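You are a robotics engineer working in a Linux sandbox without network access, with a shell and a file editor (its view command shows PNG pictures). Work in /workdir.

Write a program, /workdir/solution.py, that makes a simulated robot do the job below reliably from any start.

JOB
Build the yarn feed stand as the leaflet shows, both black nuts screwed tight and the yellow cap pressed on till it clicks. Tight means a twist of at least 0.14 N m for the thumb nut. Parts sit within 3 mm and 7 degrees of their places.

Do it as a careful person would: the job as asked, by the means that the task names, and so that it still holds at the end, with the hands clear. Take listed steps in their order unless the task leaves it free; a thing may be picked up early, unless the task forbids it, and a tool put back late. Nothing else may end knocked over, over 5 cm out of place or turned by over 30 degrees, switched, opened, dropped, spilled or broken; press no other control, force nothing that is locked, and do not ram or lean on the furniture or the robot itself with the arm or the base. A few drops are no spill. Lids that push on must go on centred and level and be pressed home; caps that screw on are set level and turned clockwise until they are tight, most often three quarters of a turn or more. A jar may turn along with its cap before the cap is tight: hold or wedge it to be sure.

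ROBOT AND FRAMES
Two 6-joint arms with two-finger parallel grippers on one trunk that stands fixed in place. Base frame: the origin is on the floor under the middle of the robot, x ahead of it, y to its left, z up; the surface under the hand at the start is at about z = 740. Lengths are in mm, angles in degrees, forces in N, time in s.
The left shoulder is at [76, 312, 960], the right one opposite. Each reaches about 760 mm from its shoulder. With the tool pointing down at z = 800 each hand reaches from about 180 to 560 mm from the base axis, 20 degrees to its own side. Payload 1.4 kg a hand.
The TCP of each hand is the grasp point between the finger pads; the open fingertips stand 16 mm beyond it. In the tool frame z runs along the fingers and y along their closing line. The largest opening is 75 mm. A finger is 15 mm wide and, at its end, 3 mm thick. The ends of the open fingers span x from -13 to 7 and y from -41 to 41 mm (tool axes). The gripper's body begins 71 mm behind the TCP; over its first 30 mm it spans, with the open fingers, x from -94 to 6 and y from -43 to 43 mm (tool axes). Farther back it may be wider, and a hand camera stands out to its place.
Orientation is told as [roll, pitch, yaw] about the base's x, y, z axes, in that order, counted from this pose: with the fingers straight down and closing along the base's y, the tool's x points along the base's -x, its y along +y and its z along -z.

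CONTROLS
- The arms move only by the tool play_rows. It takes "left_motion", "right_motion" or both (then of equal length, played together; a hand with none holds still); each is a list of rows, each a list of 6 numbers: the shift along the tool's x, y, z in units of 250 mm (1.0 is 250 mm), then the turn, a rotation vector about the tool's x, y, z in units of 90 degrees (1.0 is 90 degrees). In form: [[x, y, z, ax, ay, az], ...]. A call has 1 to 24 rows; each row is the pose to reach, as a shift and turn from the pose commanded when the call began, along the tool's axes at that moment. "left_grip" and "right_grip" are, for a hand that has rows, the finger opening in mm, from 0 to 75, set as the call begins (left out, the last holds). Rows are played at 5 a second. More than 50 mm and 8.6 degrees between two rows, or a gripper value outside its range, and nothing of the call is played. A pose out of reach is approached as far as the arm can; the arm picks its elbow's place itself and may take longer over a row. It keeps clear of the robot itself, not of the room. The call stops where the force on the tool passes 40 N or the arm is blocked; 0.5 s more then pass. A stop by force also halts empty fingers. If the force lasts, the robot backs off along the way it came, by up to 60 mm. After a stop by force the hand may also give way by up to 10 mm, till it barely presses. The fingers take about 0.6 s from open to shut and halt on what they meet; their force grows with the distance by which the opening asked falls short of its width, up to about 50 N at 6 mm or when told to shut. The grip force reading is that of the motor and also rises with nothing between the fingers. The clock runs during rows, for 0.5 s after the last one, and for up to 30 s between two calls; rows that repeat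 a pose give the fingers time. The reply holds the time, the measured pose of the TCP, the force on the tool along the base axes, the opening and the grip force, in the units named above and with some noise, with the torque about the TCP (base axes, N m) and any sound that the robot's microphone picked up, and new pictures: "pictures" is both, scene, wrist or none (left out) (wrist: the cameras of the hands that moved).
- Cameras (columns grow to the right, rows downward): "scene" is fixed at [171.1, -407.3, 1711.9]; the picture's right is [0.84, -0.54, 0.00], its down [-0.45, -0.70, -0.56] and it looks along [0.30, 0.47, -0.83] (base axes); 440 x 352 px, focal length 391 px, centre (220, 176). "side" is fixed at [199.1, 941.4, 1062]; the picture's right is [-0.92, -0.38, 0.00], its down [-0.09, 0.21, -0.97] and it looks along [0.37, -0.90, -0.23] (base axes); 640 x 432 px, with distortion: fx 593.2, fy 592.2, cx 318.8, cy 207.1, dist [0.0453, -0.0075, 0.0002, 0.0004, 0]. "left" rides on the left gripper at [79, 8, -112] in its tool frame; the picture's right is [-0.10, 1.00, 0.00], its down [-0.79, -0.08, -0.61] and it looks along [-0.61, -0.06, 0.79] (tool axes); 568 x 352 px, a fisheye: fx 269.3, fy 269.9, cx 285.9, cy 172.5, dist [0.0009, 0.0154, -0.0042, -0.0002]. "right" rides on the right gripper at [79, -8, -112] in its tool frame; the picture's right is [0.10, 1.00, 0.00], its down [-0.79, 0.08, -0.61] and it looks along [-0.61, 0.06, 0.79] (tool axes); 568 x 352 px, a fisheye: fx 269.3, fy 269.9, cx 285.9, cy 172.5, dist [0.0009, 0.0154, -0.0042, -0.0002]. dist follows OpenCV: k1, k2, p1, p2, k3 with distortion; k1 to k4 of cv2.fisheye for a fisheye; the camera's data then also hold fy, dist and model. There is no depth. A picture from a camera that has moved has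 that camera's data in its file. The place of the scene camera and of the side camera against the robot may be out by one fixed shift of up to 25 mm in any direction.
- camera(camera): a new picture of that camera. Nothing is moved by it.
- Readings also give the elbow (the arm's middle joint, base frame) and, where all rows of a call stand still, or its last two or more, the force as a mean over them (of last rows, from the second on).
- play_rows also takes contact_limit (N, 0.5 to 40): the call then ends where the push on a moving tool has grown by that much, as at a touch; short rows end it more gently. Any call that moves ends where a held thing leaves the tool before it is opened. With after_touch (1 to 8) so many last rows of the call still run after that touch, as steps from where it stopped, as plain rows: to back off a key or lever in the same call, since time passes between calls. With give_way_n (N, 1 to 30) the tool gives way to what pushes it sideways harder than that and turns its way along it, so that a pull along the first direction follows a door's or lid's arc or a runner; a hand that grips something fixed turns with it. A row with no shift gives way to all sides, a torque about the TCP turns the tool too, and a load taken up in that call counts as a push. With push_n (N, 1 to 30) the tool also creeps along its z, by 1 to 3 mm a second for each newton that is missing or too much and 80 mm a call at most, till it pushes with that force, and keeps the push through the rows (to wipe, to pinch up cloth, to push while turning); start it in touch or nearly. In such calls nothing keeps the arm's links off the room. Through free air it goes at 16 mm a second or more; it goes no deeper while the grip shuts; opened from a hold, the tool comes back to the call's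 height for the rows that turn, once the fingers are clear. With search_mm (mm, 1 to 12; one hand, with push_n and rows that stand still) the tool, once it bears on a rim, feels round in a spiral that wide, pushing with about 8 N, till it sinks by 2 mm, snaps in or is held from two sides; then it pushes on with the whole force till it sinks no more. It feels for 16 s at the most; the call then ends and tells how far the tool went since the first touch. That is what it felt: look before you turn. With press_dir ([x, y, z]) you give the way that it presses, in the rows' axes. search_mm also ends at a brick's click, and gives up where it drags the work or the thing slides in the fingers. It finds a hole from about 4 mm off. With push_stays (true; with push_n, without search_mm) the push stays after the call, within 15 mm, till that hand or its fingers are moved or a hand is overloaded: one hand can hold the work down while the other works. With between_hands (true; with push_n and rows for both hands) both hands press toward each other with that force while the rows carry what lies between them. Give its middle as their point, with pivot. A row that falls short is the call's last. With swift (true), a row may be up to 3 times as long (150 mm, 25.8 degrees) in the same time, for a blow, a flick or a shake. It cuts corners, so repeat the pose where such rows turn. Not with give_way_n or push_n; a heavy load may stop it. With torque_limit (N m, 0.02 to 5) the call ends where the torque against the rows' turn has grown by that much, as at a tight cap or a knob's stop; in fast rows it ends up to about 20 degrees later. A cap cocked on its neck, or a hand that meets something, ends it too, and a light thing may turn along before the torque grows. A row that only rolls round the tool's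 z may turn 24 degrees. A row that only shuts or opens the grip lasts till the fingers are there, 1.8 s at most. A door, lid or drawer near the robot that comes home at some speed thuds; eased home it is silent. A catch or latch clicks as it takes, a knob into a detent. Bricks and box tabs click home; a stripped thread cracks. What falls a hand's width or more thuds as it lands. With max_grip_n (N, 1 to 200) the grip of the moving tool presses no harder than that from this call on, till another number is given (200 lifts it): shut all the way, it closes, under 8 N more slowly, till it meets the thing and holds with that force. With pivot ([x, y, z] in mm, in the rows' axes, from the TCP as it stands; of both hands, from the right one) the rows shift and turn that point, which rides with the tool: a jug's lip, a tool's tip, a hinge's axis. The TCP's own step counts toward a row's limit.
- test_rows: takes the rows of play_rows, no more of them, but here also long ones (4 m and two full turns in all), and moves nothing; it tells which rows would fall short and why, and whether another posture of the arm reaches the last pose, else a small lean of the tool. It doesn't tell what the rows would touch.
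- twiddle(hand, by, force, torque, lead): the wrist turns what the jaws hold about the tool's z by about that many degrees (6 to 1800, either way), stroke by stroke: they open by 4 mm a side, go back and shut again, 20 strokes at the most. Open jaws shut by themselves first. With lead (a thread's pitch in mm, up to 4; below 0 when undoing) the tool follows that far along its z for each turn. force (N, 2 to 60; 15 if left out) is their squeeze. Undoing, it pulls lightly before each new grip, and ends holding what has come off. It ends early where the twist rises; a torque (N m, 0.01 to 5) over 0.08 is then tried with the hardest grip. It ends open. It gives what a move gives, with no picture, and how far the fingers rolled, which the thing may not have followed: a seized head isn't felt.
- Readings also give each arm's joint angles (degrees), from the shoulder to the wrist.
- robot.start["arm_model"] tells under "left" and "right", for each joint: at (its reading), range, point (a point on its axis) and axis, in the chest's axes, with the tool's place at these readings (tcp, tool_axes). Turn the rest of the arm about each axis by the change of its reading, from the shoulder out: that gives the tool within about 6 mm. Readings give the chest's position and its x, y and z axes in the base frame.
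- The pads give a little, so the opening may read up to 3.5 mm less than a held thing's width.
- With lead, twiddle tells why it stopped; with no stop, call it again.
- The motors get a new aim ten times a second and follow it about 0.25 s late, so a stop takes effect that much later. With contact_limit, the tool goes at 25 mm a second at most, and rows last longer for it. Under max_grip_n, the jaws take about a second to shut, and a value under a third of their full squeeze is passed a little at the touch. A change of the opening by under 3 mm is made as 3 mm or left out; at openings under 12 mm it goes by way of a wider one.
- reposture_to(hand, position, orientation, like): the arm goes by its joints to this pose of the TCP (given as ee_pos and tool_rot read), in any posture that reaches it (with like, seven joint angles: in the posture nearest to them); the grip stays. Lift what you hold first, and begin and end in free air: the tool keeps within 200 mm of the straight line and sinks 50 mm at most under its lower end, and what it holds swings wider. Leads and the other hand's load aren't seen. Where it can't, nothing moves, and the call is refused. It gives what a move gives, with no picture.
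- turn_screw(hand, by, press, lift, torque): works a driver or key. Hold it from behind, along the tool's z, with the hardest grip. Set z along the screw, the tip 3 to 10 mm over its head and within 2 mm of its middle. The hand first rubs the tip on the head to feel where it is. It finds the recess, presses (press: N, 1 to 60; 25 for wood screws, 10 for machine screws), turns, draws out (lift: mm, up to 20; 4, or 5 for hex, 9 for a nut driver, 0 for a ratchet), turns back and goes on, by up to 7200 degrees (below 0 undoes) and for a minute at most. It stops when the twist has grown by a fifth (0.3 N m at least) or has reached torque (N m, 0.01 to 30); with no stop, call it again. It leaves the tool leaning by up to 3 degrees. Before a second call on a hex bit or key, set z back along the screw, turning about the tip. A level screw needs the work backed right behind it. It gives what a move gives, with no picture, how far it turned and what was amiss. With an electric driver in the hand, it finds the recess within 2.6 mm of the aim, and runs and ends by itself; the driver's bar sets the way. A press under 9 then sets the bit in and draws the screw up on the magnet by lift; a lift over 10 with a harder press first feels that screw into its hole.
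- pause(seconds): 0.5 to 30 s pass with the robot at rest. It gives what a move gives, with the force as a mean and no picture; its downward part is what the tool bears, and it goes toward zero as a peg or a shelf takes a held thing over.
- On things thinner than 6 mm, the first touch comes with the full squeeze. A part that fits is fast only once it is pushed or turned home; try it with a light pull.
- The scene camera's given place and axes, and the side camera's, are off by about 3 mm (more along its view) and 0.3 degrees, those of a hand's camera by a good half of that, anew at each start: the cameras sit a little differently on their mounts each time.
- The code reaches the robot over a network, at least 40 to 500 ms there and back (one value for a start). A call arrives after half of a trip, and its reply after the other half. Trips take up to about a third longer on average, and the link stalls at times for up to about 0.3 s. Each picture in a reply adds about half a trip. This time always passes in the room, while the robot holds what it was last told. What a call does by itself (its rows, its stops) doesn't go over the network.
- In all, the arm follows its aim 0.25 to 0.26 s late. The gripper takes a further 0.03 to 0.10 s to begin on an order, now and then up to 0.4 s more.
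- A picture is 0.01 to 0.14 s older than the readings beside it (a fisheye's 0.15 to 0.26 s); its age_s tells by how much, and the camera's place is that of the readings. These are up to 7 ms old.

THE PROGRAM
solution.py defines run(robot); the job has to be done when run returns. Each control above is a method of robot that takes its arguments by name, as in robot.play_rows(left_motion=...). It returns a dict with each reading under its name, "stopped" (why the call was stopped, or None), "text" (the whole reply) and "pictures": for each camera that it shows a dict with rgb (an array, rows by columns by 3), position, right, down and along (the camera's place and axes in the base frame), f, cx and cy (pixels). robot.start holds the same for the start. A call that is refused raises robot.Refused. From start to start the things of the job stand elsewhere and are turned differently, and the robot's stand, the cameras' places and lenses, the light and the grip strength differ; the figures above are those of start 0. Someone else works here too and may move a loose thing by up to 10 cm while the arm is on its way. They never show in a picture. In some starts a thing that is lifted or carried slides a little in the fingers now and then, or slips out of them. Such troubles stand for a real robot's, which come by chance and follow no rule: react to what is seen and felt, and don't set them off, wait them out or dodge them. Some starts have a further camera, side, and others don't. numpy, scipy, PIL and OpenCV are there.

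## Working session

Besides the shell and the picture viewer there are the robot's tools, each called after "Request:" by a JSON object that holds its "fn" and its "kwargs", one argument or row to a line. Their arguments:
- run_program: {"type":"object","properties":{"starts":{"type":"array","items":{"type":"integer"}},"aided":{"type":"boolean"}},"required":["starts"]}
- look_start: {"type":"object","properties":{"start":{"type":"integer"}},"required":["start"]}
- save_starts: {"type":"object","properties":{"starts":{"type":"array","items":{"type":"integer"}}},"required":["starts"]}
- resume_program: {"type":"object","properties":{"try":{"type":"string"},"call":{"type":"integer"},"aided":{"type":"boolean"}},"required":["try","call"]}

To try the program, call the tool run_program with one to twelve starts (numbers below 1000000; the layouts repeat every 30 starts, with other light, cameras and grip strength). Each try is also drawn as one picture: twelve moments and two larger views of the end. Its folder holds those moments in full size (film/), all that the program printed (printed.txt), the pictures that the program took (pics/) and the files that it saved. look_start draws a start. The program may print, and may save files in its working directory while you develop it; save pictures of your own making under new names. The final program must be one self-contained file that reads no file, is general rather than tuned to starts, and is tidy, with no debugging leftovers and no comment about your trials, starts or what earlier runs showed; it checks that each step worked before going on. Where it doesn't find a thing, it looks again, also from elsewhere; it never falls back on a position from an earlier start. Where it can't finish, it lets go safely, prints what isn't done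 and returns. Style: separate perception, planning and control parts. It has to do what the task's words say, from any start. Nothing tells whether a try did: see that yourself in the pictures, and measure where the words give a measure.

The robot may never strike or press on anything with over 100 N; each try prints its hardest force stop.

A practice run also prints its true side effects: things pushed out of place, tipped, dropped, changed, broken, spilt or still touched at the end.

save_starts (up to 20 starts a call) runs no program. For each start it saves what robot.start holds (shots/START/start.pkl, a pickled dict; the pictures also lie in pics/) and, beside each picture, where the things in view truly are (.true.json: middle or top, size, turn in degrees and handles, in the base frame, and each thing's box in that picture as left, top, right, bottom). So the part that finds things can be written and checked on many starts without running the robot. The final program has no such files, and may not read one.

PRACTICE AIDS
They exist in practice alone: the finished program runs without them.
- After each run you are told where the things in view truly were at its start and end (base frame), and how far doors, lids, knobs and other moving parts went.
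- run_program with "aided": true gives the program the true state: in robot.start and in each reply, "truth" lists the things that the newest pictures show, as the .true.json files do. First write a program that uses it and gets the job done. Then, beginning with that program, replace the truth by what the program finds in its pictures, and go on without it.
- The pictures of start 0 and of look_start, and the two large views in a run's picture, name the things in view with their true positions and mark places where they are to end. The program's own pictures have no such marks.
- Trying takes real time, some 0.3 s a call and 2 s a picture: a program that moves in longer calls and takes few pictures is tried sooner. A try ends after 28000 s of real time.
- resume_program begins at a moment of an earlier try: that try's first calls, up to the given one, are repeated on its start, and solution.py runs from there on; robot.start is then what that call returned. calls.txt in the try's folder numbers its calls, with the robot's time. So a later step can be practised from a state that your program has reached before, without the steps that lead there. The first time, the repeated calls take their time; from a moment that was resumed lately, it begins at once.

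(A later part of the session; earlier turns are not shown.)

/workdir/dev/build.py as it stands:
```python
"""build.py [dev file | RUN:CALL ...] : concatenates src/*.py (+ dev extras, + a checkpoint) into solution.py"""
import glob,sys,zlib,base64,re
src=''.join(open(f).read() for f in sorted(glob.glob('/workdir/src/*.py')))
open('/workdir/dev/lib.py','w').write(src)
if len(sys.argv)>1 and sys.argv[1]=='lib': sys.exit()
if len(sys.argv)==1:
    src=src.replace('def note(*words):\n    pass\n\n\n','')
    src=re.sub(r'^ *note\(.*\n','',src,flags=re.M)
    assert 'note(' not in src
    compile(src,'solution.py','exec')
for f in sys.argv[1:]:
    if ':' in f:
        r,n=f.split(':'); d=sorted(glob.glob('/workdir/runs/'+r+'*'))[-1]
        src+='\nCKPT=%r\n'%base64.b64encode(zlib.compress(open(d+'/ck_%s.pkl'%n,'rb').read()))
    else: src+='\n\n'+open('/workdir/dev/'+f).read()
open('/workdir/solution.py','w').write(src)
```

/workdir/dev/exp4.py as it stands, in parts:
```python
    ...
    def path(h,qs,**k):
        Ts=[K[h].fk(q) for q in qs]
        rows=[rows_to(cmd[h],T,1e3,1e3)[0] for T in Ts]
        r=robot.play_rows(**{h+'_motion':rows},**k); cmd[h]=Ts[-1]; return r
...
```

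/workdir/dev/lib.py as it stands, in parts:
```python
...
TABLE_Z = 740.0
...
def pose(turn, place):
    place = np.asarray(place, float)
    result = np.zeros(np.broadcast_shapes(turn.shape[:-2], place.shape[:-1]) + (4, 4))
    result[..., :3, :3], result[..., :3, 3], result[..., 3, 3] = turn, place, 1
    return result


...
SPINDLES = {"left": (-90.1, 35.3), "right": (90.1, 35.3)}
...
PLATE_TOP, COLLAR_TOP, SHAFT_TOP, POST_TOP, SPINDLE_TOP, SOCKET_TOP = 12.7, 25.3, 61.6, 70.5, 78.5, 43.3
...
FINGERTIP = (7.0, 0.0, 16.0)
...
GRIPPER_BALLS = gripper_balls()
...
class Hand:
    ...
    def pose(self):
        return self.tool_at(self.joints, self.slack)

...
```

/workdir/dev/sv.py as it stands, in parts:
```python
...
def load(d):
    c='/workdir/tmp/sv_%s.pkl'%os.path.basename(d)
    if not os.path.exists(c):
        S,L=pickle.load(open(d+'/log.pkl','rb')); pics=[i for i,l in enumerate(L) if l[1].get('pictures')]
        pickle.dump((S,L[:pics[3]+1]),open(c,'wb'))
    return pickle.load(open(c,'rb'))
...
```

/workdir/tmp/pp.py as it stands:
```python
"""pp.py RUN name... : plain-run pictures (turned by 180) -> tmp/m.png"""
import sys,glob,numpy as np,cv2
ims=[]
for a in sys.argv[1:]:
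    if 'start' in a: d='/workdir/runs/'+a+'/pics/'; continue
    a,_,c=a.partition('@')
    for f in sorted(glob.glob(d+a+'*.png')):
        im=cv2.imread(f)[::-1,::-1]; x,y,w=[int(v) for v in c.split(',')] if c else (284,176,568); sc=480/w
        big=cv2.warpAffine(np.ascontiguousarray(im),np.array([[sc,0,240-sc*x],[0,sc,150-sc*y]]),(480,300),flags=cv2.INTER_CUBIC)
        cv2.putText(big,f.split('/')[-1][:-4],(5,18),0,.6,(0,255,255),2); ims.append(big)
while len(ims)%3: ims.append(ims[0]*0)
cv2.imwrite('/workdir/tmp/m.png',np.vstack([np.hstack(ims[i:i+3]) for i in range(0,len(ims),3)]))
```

View /workdir/runs/030_start1028/film.png

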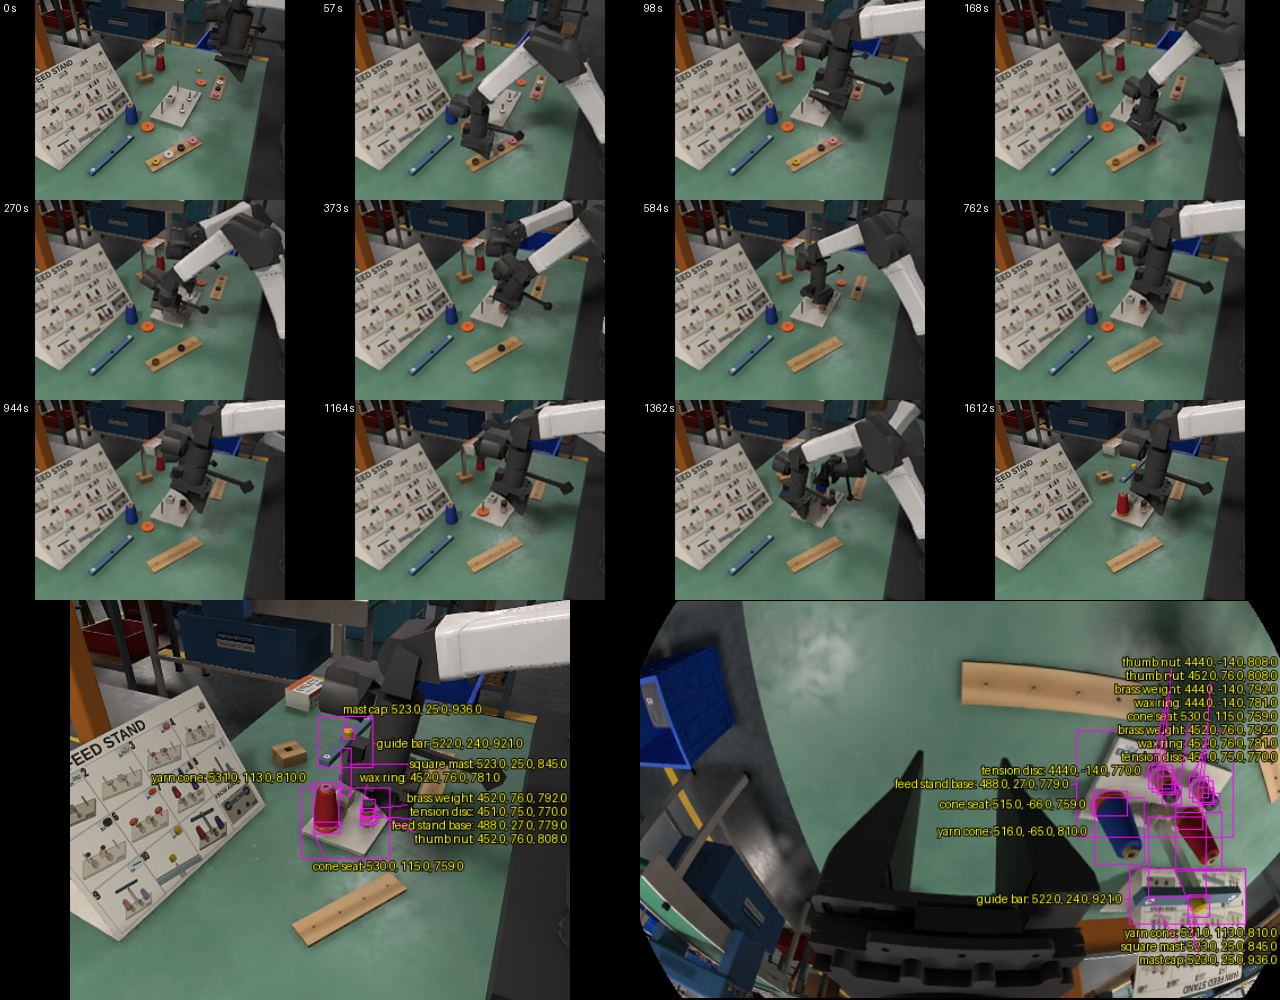

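```bash
cd /workdir && cat runs/030_start1020/printed.txt; grep -v "play_rows$" runs/030_start1020/calls.txt | head; ls runs/030_start1020/pics | grep png | tr '\n' ' ' | sed 's/.png//g; s/_left/l/g; s/_right/r/g'; cat runs/030_start1020/pics/$(ls runs/030_start1020/pics | grep json | sed -n 100p) | head -c 700
```

```text
thumb nut: a pose is out of the right arm's reach
thumb nut: there is no room to turn the nut
000l 000r 000_scene 000_side 003l 007r 010l 012r 018r 024l 027l 031l 037l 037r 040l 040r 051l 051r 056r 059r 063r 070l 070r 073l 073r 083l 083r 090l 092l 096l 103l 103r 106l 106r 112l 112r 120l 120r 125r 127r 131r 138l 138r 140l 140r 149l 149r 154l 156l 159l 167l 167r 170l 170r 177l 177r 182r 184r 188r 194l 194r 196l 196r 204l 204r 209l 211l 214l 221l 221r 223l 223r 225l 225r 234l 246l 257l 268l 283l 300l 315l 315r 319r 322r 325r 331l 331r 333l 333r 335l 335r 337l 337r 339l 339r 349l 349r 355l 355r 357r 360r 363r 367l 367r 369l 369r 371l 371r 380r 395r 406r 419r 437r 464r 476l 476r 480l 482l 486l 493l 493r 495l 495r 503l 503r 507r 510r 512r 515r 521l 521r 523l 523r 531l 531r 534r 537r 539r 546l 546r 548l 548r 555l 555r 559l 561l 564l 566l 568l 570l 577l 577r 579l 579r 587l 587r 593r 595r 597r 599r 601r 603r 612l 612r 614l 614r 616l 616r 621l 621r 626l 626r 631l 633l 636l 643l 643r 645l 645r 647l 647r 651l 651r 658l 658r 660l 660r 662l 662r 664l 664r 667l 667r 672l 672r 676l 676r 681r 684r 687r 689r 691r 693r 695r 700l 700r 702l 702r 718l 718r {"position": [272.2, -207.9, 890.0], "right": [-0.6449, 0.7573, -0.1031], "down": [0.3973, 0.4474, 0.8012], "along": [0.6529, 0.4758, -0.5894], "f": 269.3, "cx": 285.9, "cy": 172.5, "fy": 269.9, "dist": [0.0009, 0.0154, -0.0042, -0.0002], "model": "fisheye", "age_s": 0.184}
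```

View /workdir/runs/030_start1020/film.png

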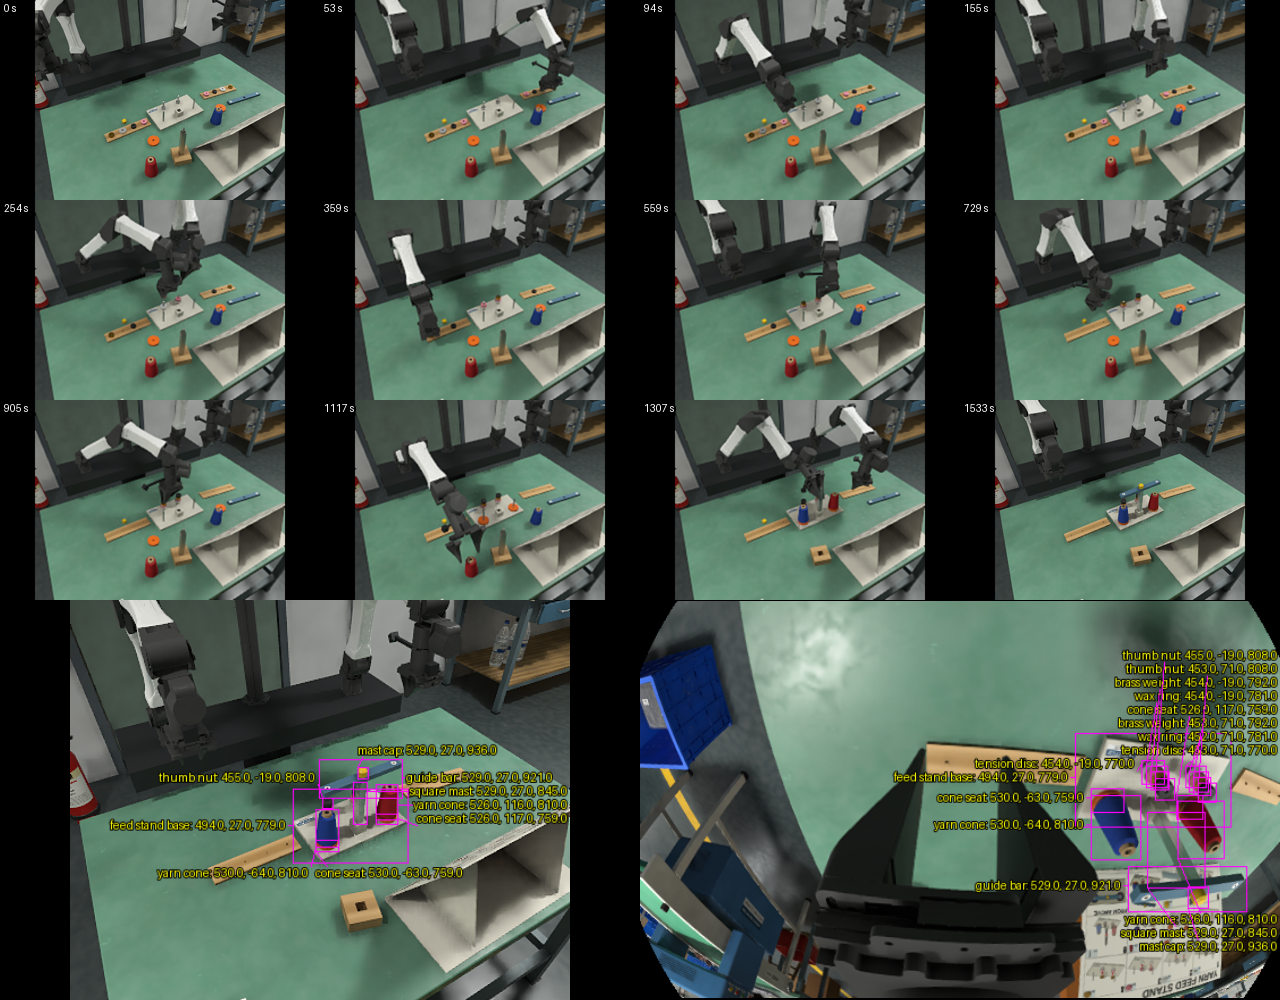

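```bash
cd /workdir && python3 tmp/pp.py 030_start1020 325_r 331_r 333_r 335_r 337_r 339_r 339_l 349_r 355_r 360_r 363_r 367_r
```

```text
(no output)
```

View /workdir/tmp/m.png

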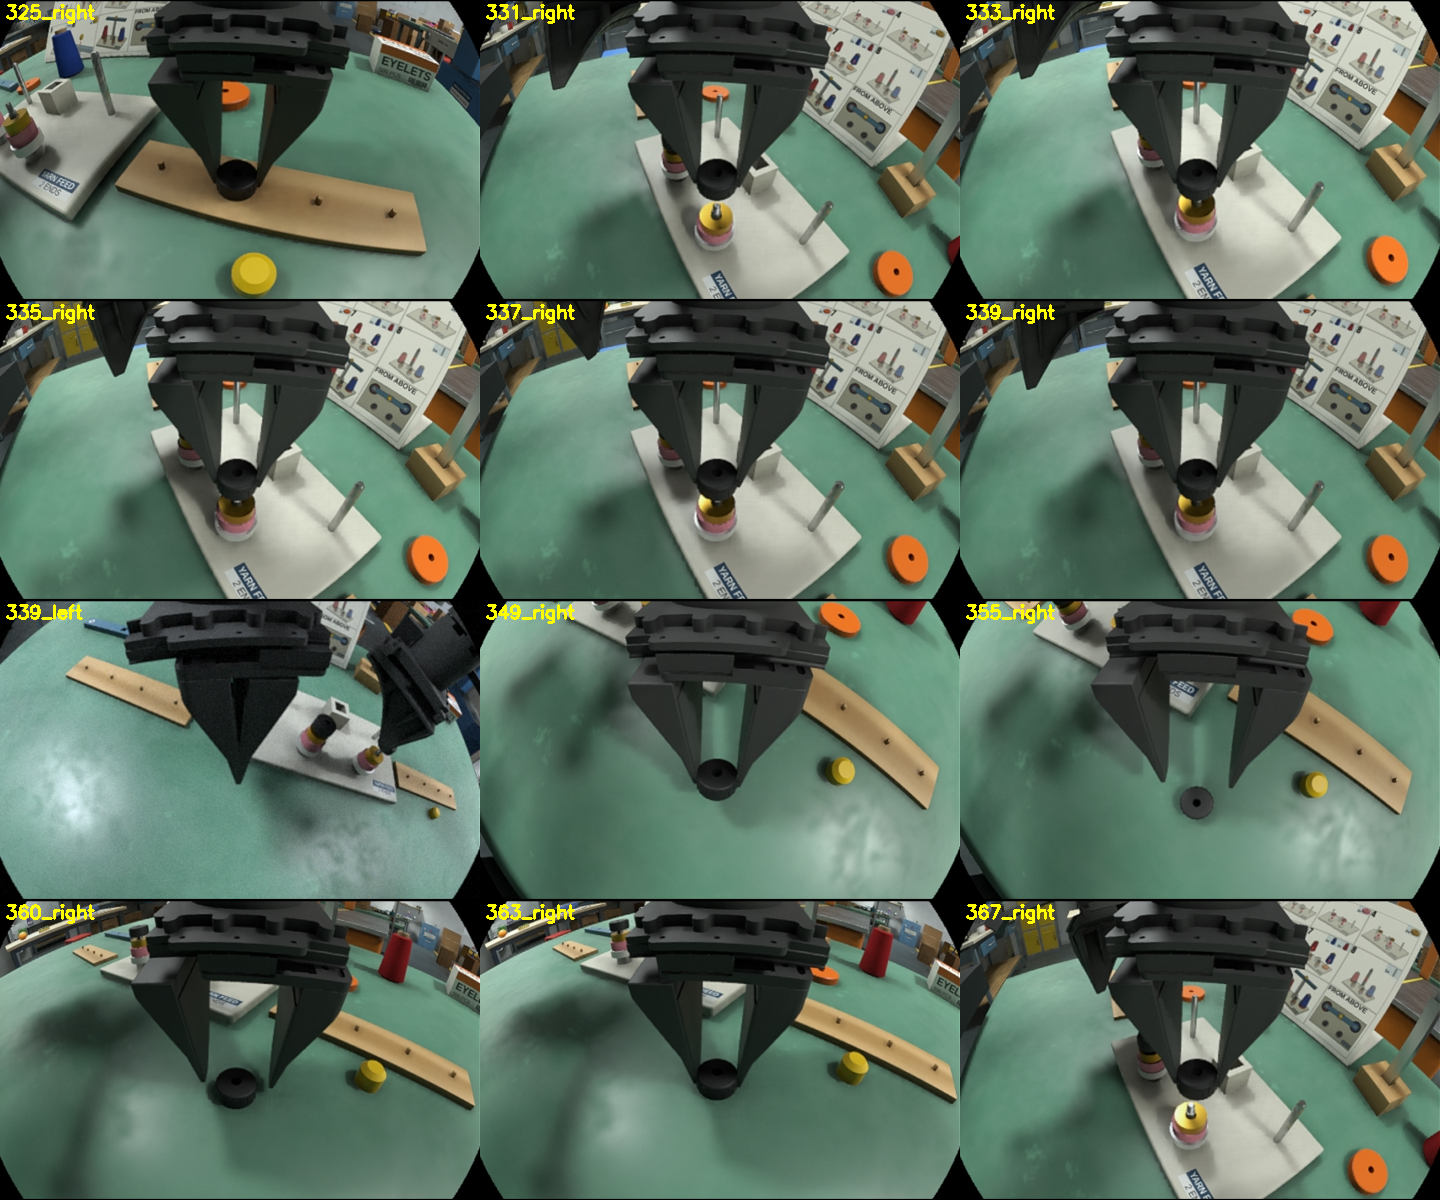

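```bash
cd /workdir && for s in 1026 1028 1029; do echo $s; grep -v "play_rows$" runs/030_start$s/calls.txt | tr '\n' ';'; echo; ls runs/030_start$s/film | tr '\n' ' '; echo;  ls runs/030_start$s/pics | grep png | tr '\n' ' ' | sed 's/.png//g; s/_left/l/g; s/_right/r/g' | tr ' ' '\n' | awk '$0+0>400' | tr '\n' ' '; echo; done
```

```text
1026

00_0s.png 01_53s.png 02_103s.png 03_169s.png 04_272s.png 05_422s.png 06_589s.png 07_773s.png 08_955s.png 09_1179s.png 10_1454s.png 11_1749s.png 
415r 437r 463r 479l 479r 483l 485l 488l 495l 495r 497l 497r 502l 502r 504l 504r 511l 511r 516r 518r 521r 527l 527r 529l 529r 537l 537r 542r 544r 550r 552r 554r 556r 558r 560r 567l 567r 570l 570r 577l 577r 581l 583l 585l 587l 589l 591l 597l 597r 600l 600r 607l 607r 611r 613r 615r 617r 626l 626r 628l 628r 630l 630r 635l 635r 639l 639r 643l 650l 653l 655l 657l 660l 667l 667r 669l 669r 671l 671r 675l 675r 681l 681r 683l 683r 691l 691r 699l 699r 703l 703r 707r 709r 711r 713r 715r 719l 719r 721l 721r 726l 726r 743l 743r 
1028
454 1126.6 s reposture_to;455 1127.5 s reposture_to;
00_0s.png 01_57s.png 02_98s.png 03_168s.png 04_270s.png 05_373s.png 06_584s.png 07_762s.png 08_944s.png 09_1164s.png 10_1362s.png 11_1612s.png 
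412r 430r 452l 452r 457l 459l 462l 469l 469r 471l 471r 480l 480r 484r 486r 489r 495l 495r 497l 497r 506l 506r 515r 518r 520r 522r 524r 526r 529r 534l 534r 536l 536r 544l 544r 548l 550l 552l 555l 557l 563l 563r 565l 565r 573l 573r 579r 582r 584r 586r 588r 590r 598l 598r 600l 600r 602l 602r 607l 607r 611l 611r 617l 619l 622l 628l 628r 630l 630r 632l 632r 636l 636r 643l 643r 645l 645r 648l 648r 651l 651r 654l 654r 658l 658r 663l 663r 667l 667r 673r 675r 677r 679r 681r 683r 688l 688r 690l 690r 705l 705r 
1029
554 1328.3 s reposture_to;555 1329.0 s reposture_to;558 1333.5 s reposture_to;559 1334.3 s reposture_to;562 1339.2 s reposture_to;563 1340.0 s reposture_to;565 1343.2 s reposture_to;566 1344.0 s reposture_to;568 1347.1 s reposture_to;569 1347.9 s reposture_to;613 1453.1 s reposture_to;614 1453.9 s reposture_to;
00_0s.png 01_55s.png 02_98s.png 03_155s.png 04_245s.png 05_384s.png 06_527s.png 07_726s.png 08_900s.png 09_1115s.png 10_1308s.png 11_1569s.png 
413r 433r 465r 481l 481r 485l 487l 490l 497l 497r 499l 499r 507l 507r 511r 513r 515r 517r 519r 523r 529l 529r 531l 531r 536l 536r 538l 538r 545l 545r 549r 551r 553r 555r 562l 562r 564l 564r 572l 572r 577l 579l 581l 587l 587r 589l 589r 597l 597r 602r 605r 607r 609r 611r 613r 634l 634r 636l 636r 638l 638r 644l 644r 648l 648r 652l 654l 657l 662l 662r 666l 666r 668l 668r 672l 672r 683l 683r 685l 685r 690l 690r 694l 694r 698r 700r 702r 704r 710l 710r 713l 713r 727l 727r 
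```

```bash
cd /workdir && python3 tmp/pp.py 030_start1029 611_r 613_r 634_r 666_r 672_r 672_l 683_r 683_l 685_r; cp tmp/m.png tmp/m1029.png; sed -n '548,572p;608,618p' runs/030_start1029/calls.txt | tr '\n' ';'; python3 tmp/pp.py 030_start1028 452_r 495_r 506_r 506_l 515_r 518_r 529_r 534_r 544_l
```

```text
548 1318.3 s play_rows;549 1321.8 s play_rows;550 1322.8 s play_rows;551 1324.2 s play_rows;552 1325.2 s play_rows;553 1327.5 s play_rows;554 1328.3 s reposture_to;555 1329.0 s reposture_to;556 1330.6 s play_rows;557 1332.7 s play_rows;558 1333.5 s reposture_to;559 1334.3 s reposture_to;560 1336.1 s play_rows;561 1338.4 s play_rows;562 1339.2 s reposture_to;563 1340.0 s reposture_to;564 1342.4 s play_rows;565 1343.2 s reposture_to;566 1344.0 s reposture_to;567 1346.3 s play_rows;568 1347.1 s reposture_to;569 1347.9 s reposture_to;570 1351.7 s play_rows;571 1356.2 s play_rows;572 1358.8 s play_rows;608 1438.5 s play_rows;609 1440.5 s play_rows;610 1441.5 s play_rows;611 1444.1 s play_rows;612 1452.3 s play_rows;613 1453.1 s reposture_to;614 1453.9 s reposture_to;615 1455.1 s play_rows;616 1456.3 s play_rows;617 1459.0 s play_rows;618 1460.3 s play_rows;
```

View /workdir/tmp/m1029.png

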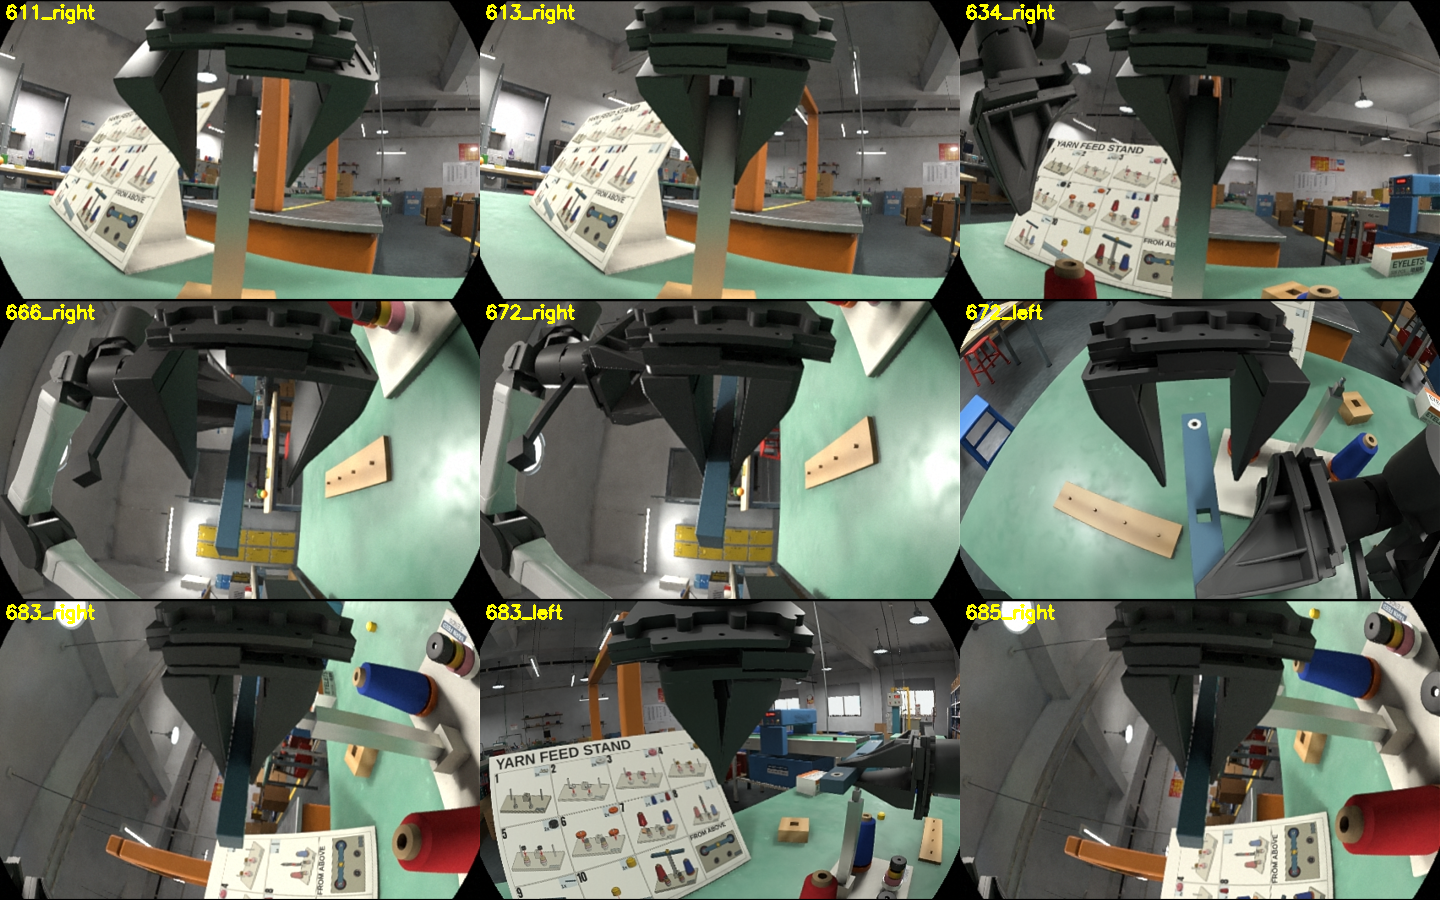

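View /workdir/tmp/m.png

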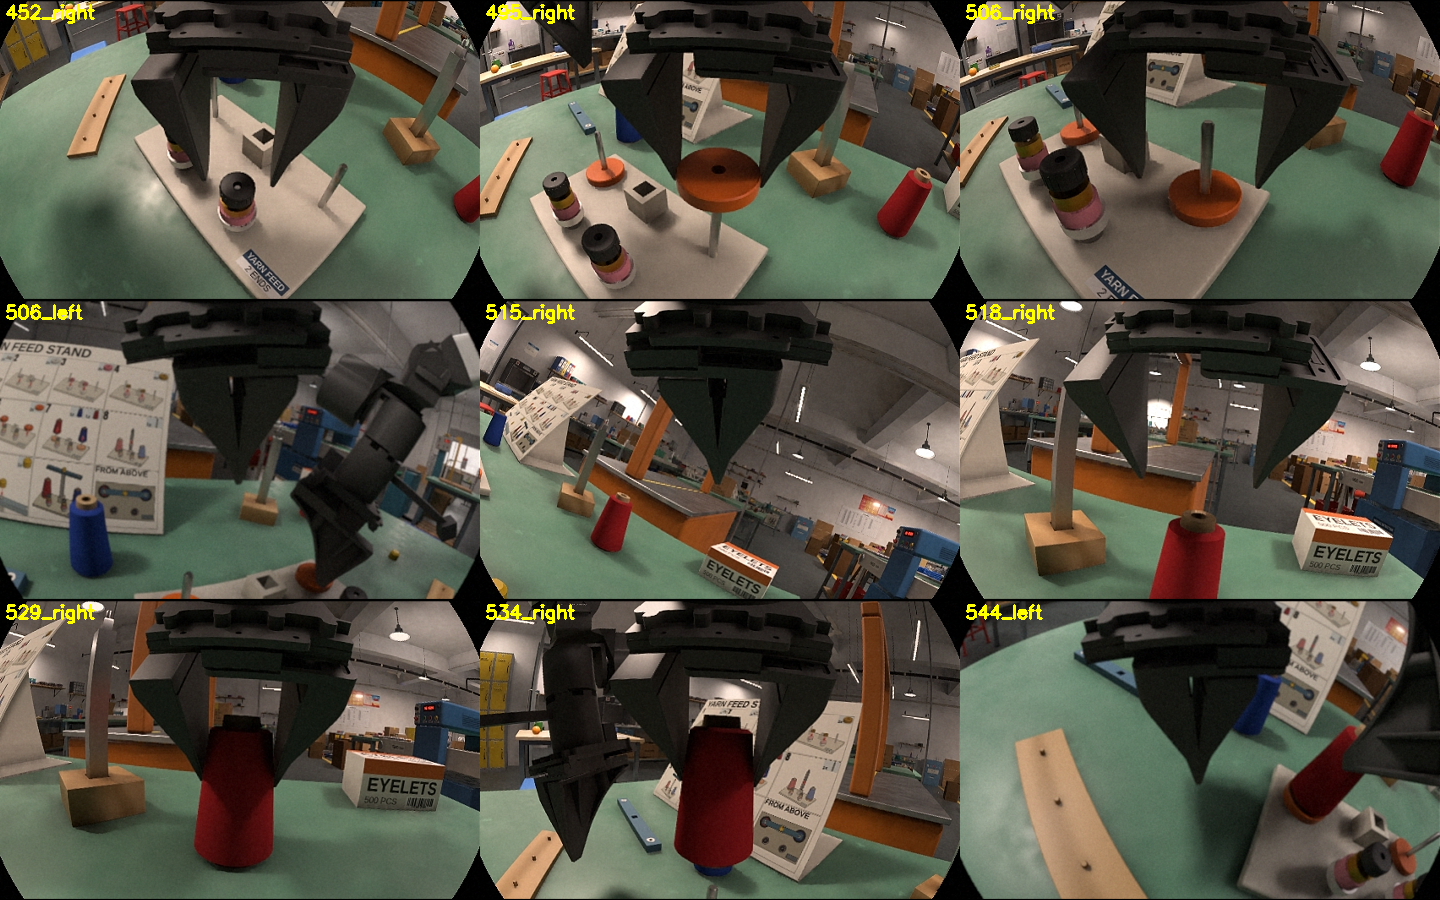

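```bash
cd /workdir && sed -n '446,462p' runs/030_start1028/calls.txt | tr '\n' ';'; echo; python3 dev/build.py lib; python3 - <<'E'
import sys,json,numpy as np
sys.path.insert(0,'dev')
from lib import *
np.set_printoptions(precision=1,suppress=True)
S=json.load(open('runs/030_start1028/pics/000_right.json'))
p=json.load(open('runs/030_start1028/pics/506_right.json'))
cam=pose(np.c_[p['right'],p['down'],p['along']],p['position'])
m=pose(np.c_[[0.10,1,0],[-0.79,0.08,-0.61],[-0.61,0.06,0.79]],[79,-8,-112])
tool=cam@np.linalg.inv(m)
print('tcp',tool[:3,3],'tilt',np.degrees(np.arccos(-tool[2,2])))
print('spindle',SPINDLES,SPINDLE_TOP,PLATE_TOP)
for z in (770,785,800,TABLE_Z+SPINDLE_TOP):
    print(z,'spindle in tool axes',(np.linalg.inv(tool)@[529.4,-59.6,z,1])[:3])
print(FINGERTIP); print(GRIPPER_BALLS[GRIPPER_BALLS[:,4]>0])
E
python3 - <<'E'
import pickle,glob
for d in sorted(glob.glob('/workdir/runs/029*')):
    S,L=pickle.load(open(d+'/log.pkl','rb')); out=[]
    for n,(name,k,r) in enumerate(L,1):
        for s in('left','right'):
            if k.get(s+'_grip')==0 and 'max_grip_n' not in k and isinstance(r,dict) and r[s+'_gripper_width']>2: out.append((n,s,r[s+'_gripper_width'],L[n][2][s+'_gripper_width']))
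    print(d[-3:],[o for o in out if o[3]>2])
E
```

```text
446 1107.1 s play_rows;447 1108.6 s play_rows;448 1109.9 s play_rows;449 1111.8 s play_rows;450 1112.9 s play_rows;451 1117.8 s play_rows;452 1122.9 s play_rows;453 1125.7 s play_rows;454 1126.6 s reposture_to;455 1127.5 s reposture_to;456 1128.9 s play_rows;457 1130.2 s play_rows;458 1133.2 s play_rows;459 1134.3 s play_rows;460 1136.4 s play_rows;461 1140.2 s play_rows;462 1141.3 s play_rows;
tcp [517.5 -58.3 802.5] tilt 22.07390636547082
spindle {'left': (-90.1, 35.3), 'right': (90.1, 35.3)} 78.5 12.7
770 spindle in tool axes [ 3.3 -8.8 33.3]
785 spindle in tool axes [-2.4 -8.1 19.4]
800 spindle in tool axes [-8.1 -7.3  5.6]
818.5 spindle in tool axes [-15.1  -6.5 -11.5]
(7.0, 0.0, 16.0)
[[ -2.1   2.   14.    2.    1. ]
 [  1.8   2.   14.    2.    1. ]
 [  5.7   2.   14.    2.    1. ]
 [ -5.    2.    9.    2.    1. ]
 [  1.2   2.    9.    2.    1. ]
 [  7.5   2.    9.    2.    1. ]
 [ -9.4   2.1   3.    2.1   1. ]
 [ -0.9   2.1   3.    2.1   1. ]
 [  7.5   2.1   3.    2.1   1. ]
 [-14.2   2.6  -4.    2.6   1. ]
 [ -8.8   2.6  -4.    2.6   1. ]
 [ -3.5   2.6  -4.    2.6   1. ]
 [  1.8   2.6  -4.    2.6   1. ]
 [  7.2   2.6  -4.    2.6   1. ]
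 [-19.7   3.1 -12.    3.1   1. ]
 [-13.1   3.1 -12.    3.1   1. ]
 [ -6.4   3.1 -12.    3.1   1. ]
 [  0.2   3.1 -12.    3.1   1. ]
 [  6.8   3.1 -12.    3.1   1. ]
 [-25.9   4.2 -22.    4.2   1. ]
 [-17.9   4.2 -22.    4.2   1. ]
 [-10.    4.2 -22.    4.2   1. ]
 [ -2.1   4.2 -22.    4.2   1. ]
 [  5.8   4.2 -22.    4.2   1. ]
 [-31.4   6.9 -34.    6.9   1. ]
 [-22.8   6.9 -34.    6.9   1. ]
 [-14.1   6.9 -34.    6.9   1. ]
 [ -5.5   6.9 -34.    6.9   1. ]
 [  3.1   6.9 -34.    6.9   1. ]
 [-37.3   9.9 -47.    9.9   1. ]
 [-28.    9.9 -47.    9.9   1. ]
 [-18.6   9.9 -47.    9.9   1. ]
 [ -9.2   9.9 -47.    9.9   1. ]
 [  0.1   9.9 -47.    9.9   1. ]
 [-44.4  11.9 -60.   11.9   1. ]
 [-33.8  11.9 -60.   11.9   1. ]
 [-23.3  11.9 -60.   11.9   1. ]
 [-12.8  11.9 -60.   11.9   1. ]
 [ -2.2  11.9 -60.   11.9   1. ]]
252 []
261 []
264 []
265 []
266 []
267 []
268 []
269 []
273 []
277 []
279 []
280 []
```

```bash
cd /workdir && python3 tmp/pp.py 030_start1028 452_r 480_l 495_r 497_r 506_r@284,176,300 506_l@400,250,260 534_l 544_r 555_l
```

```text
(no output)
```

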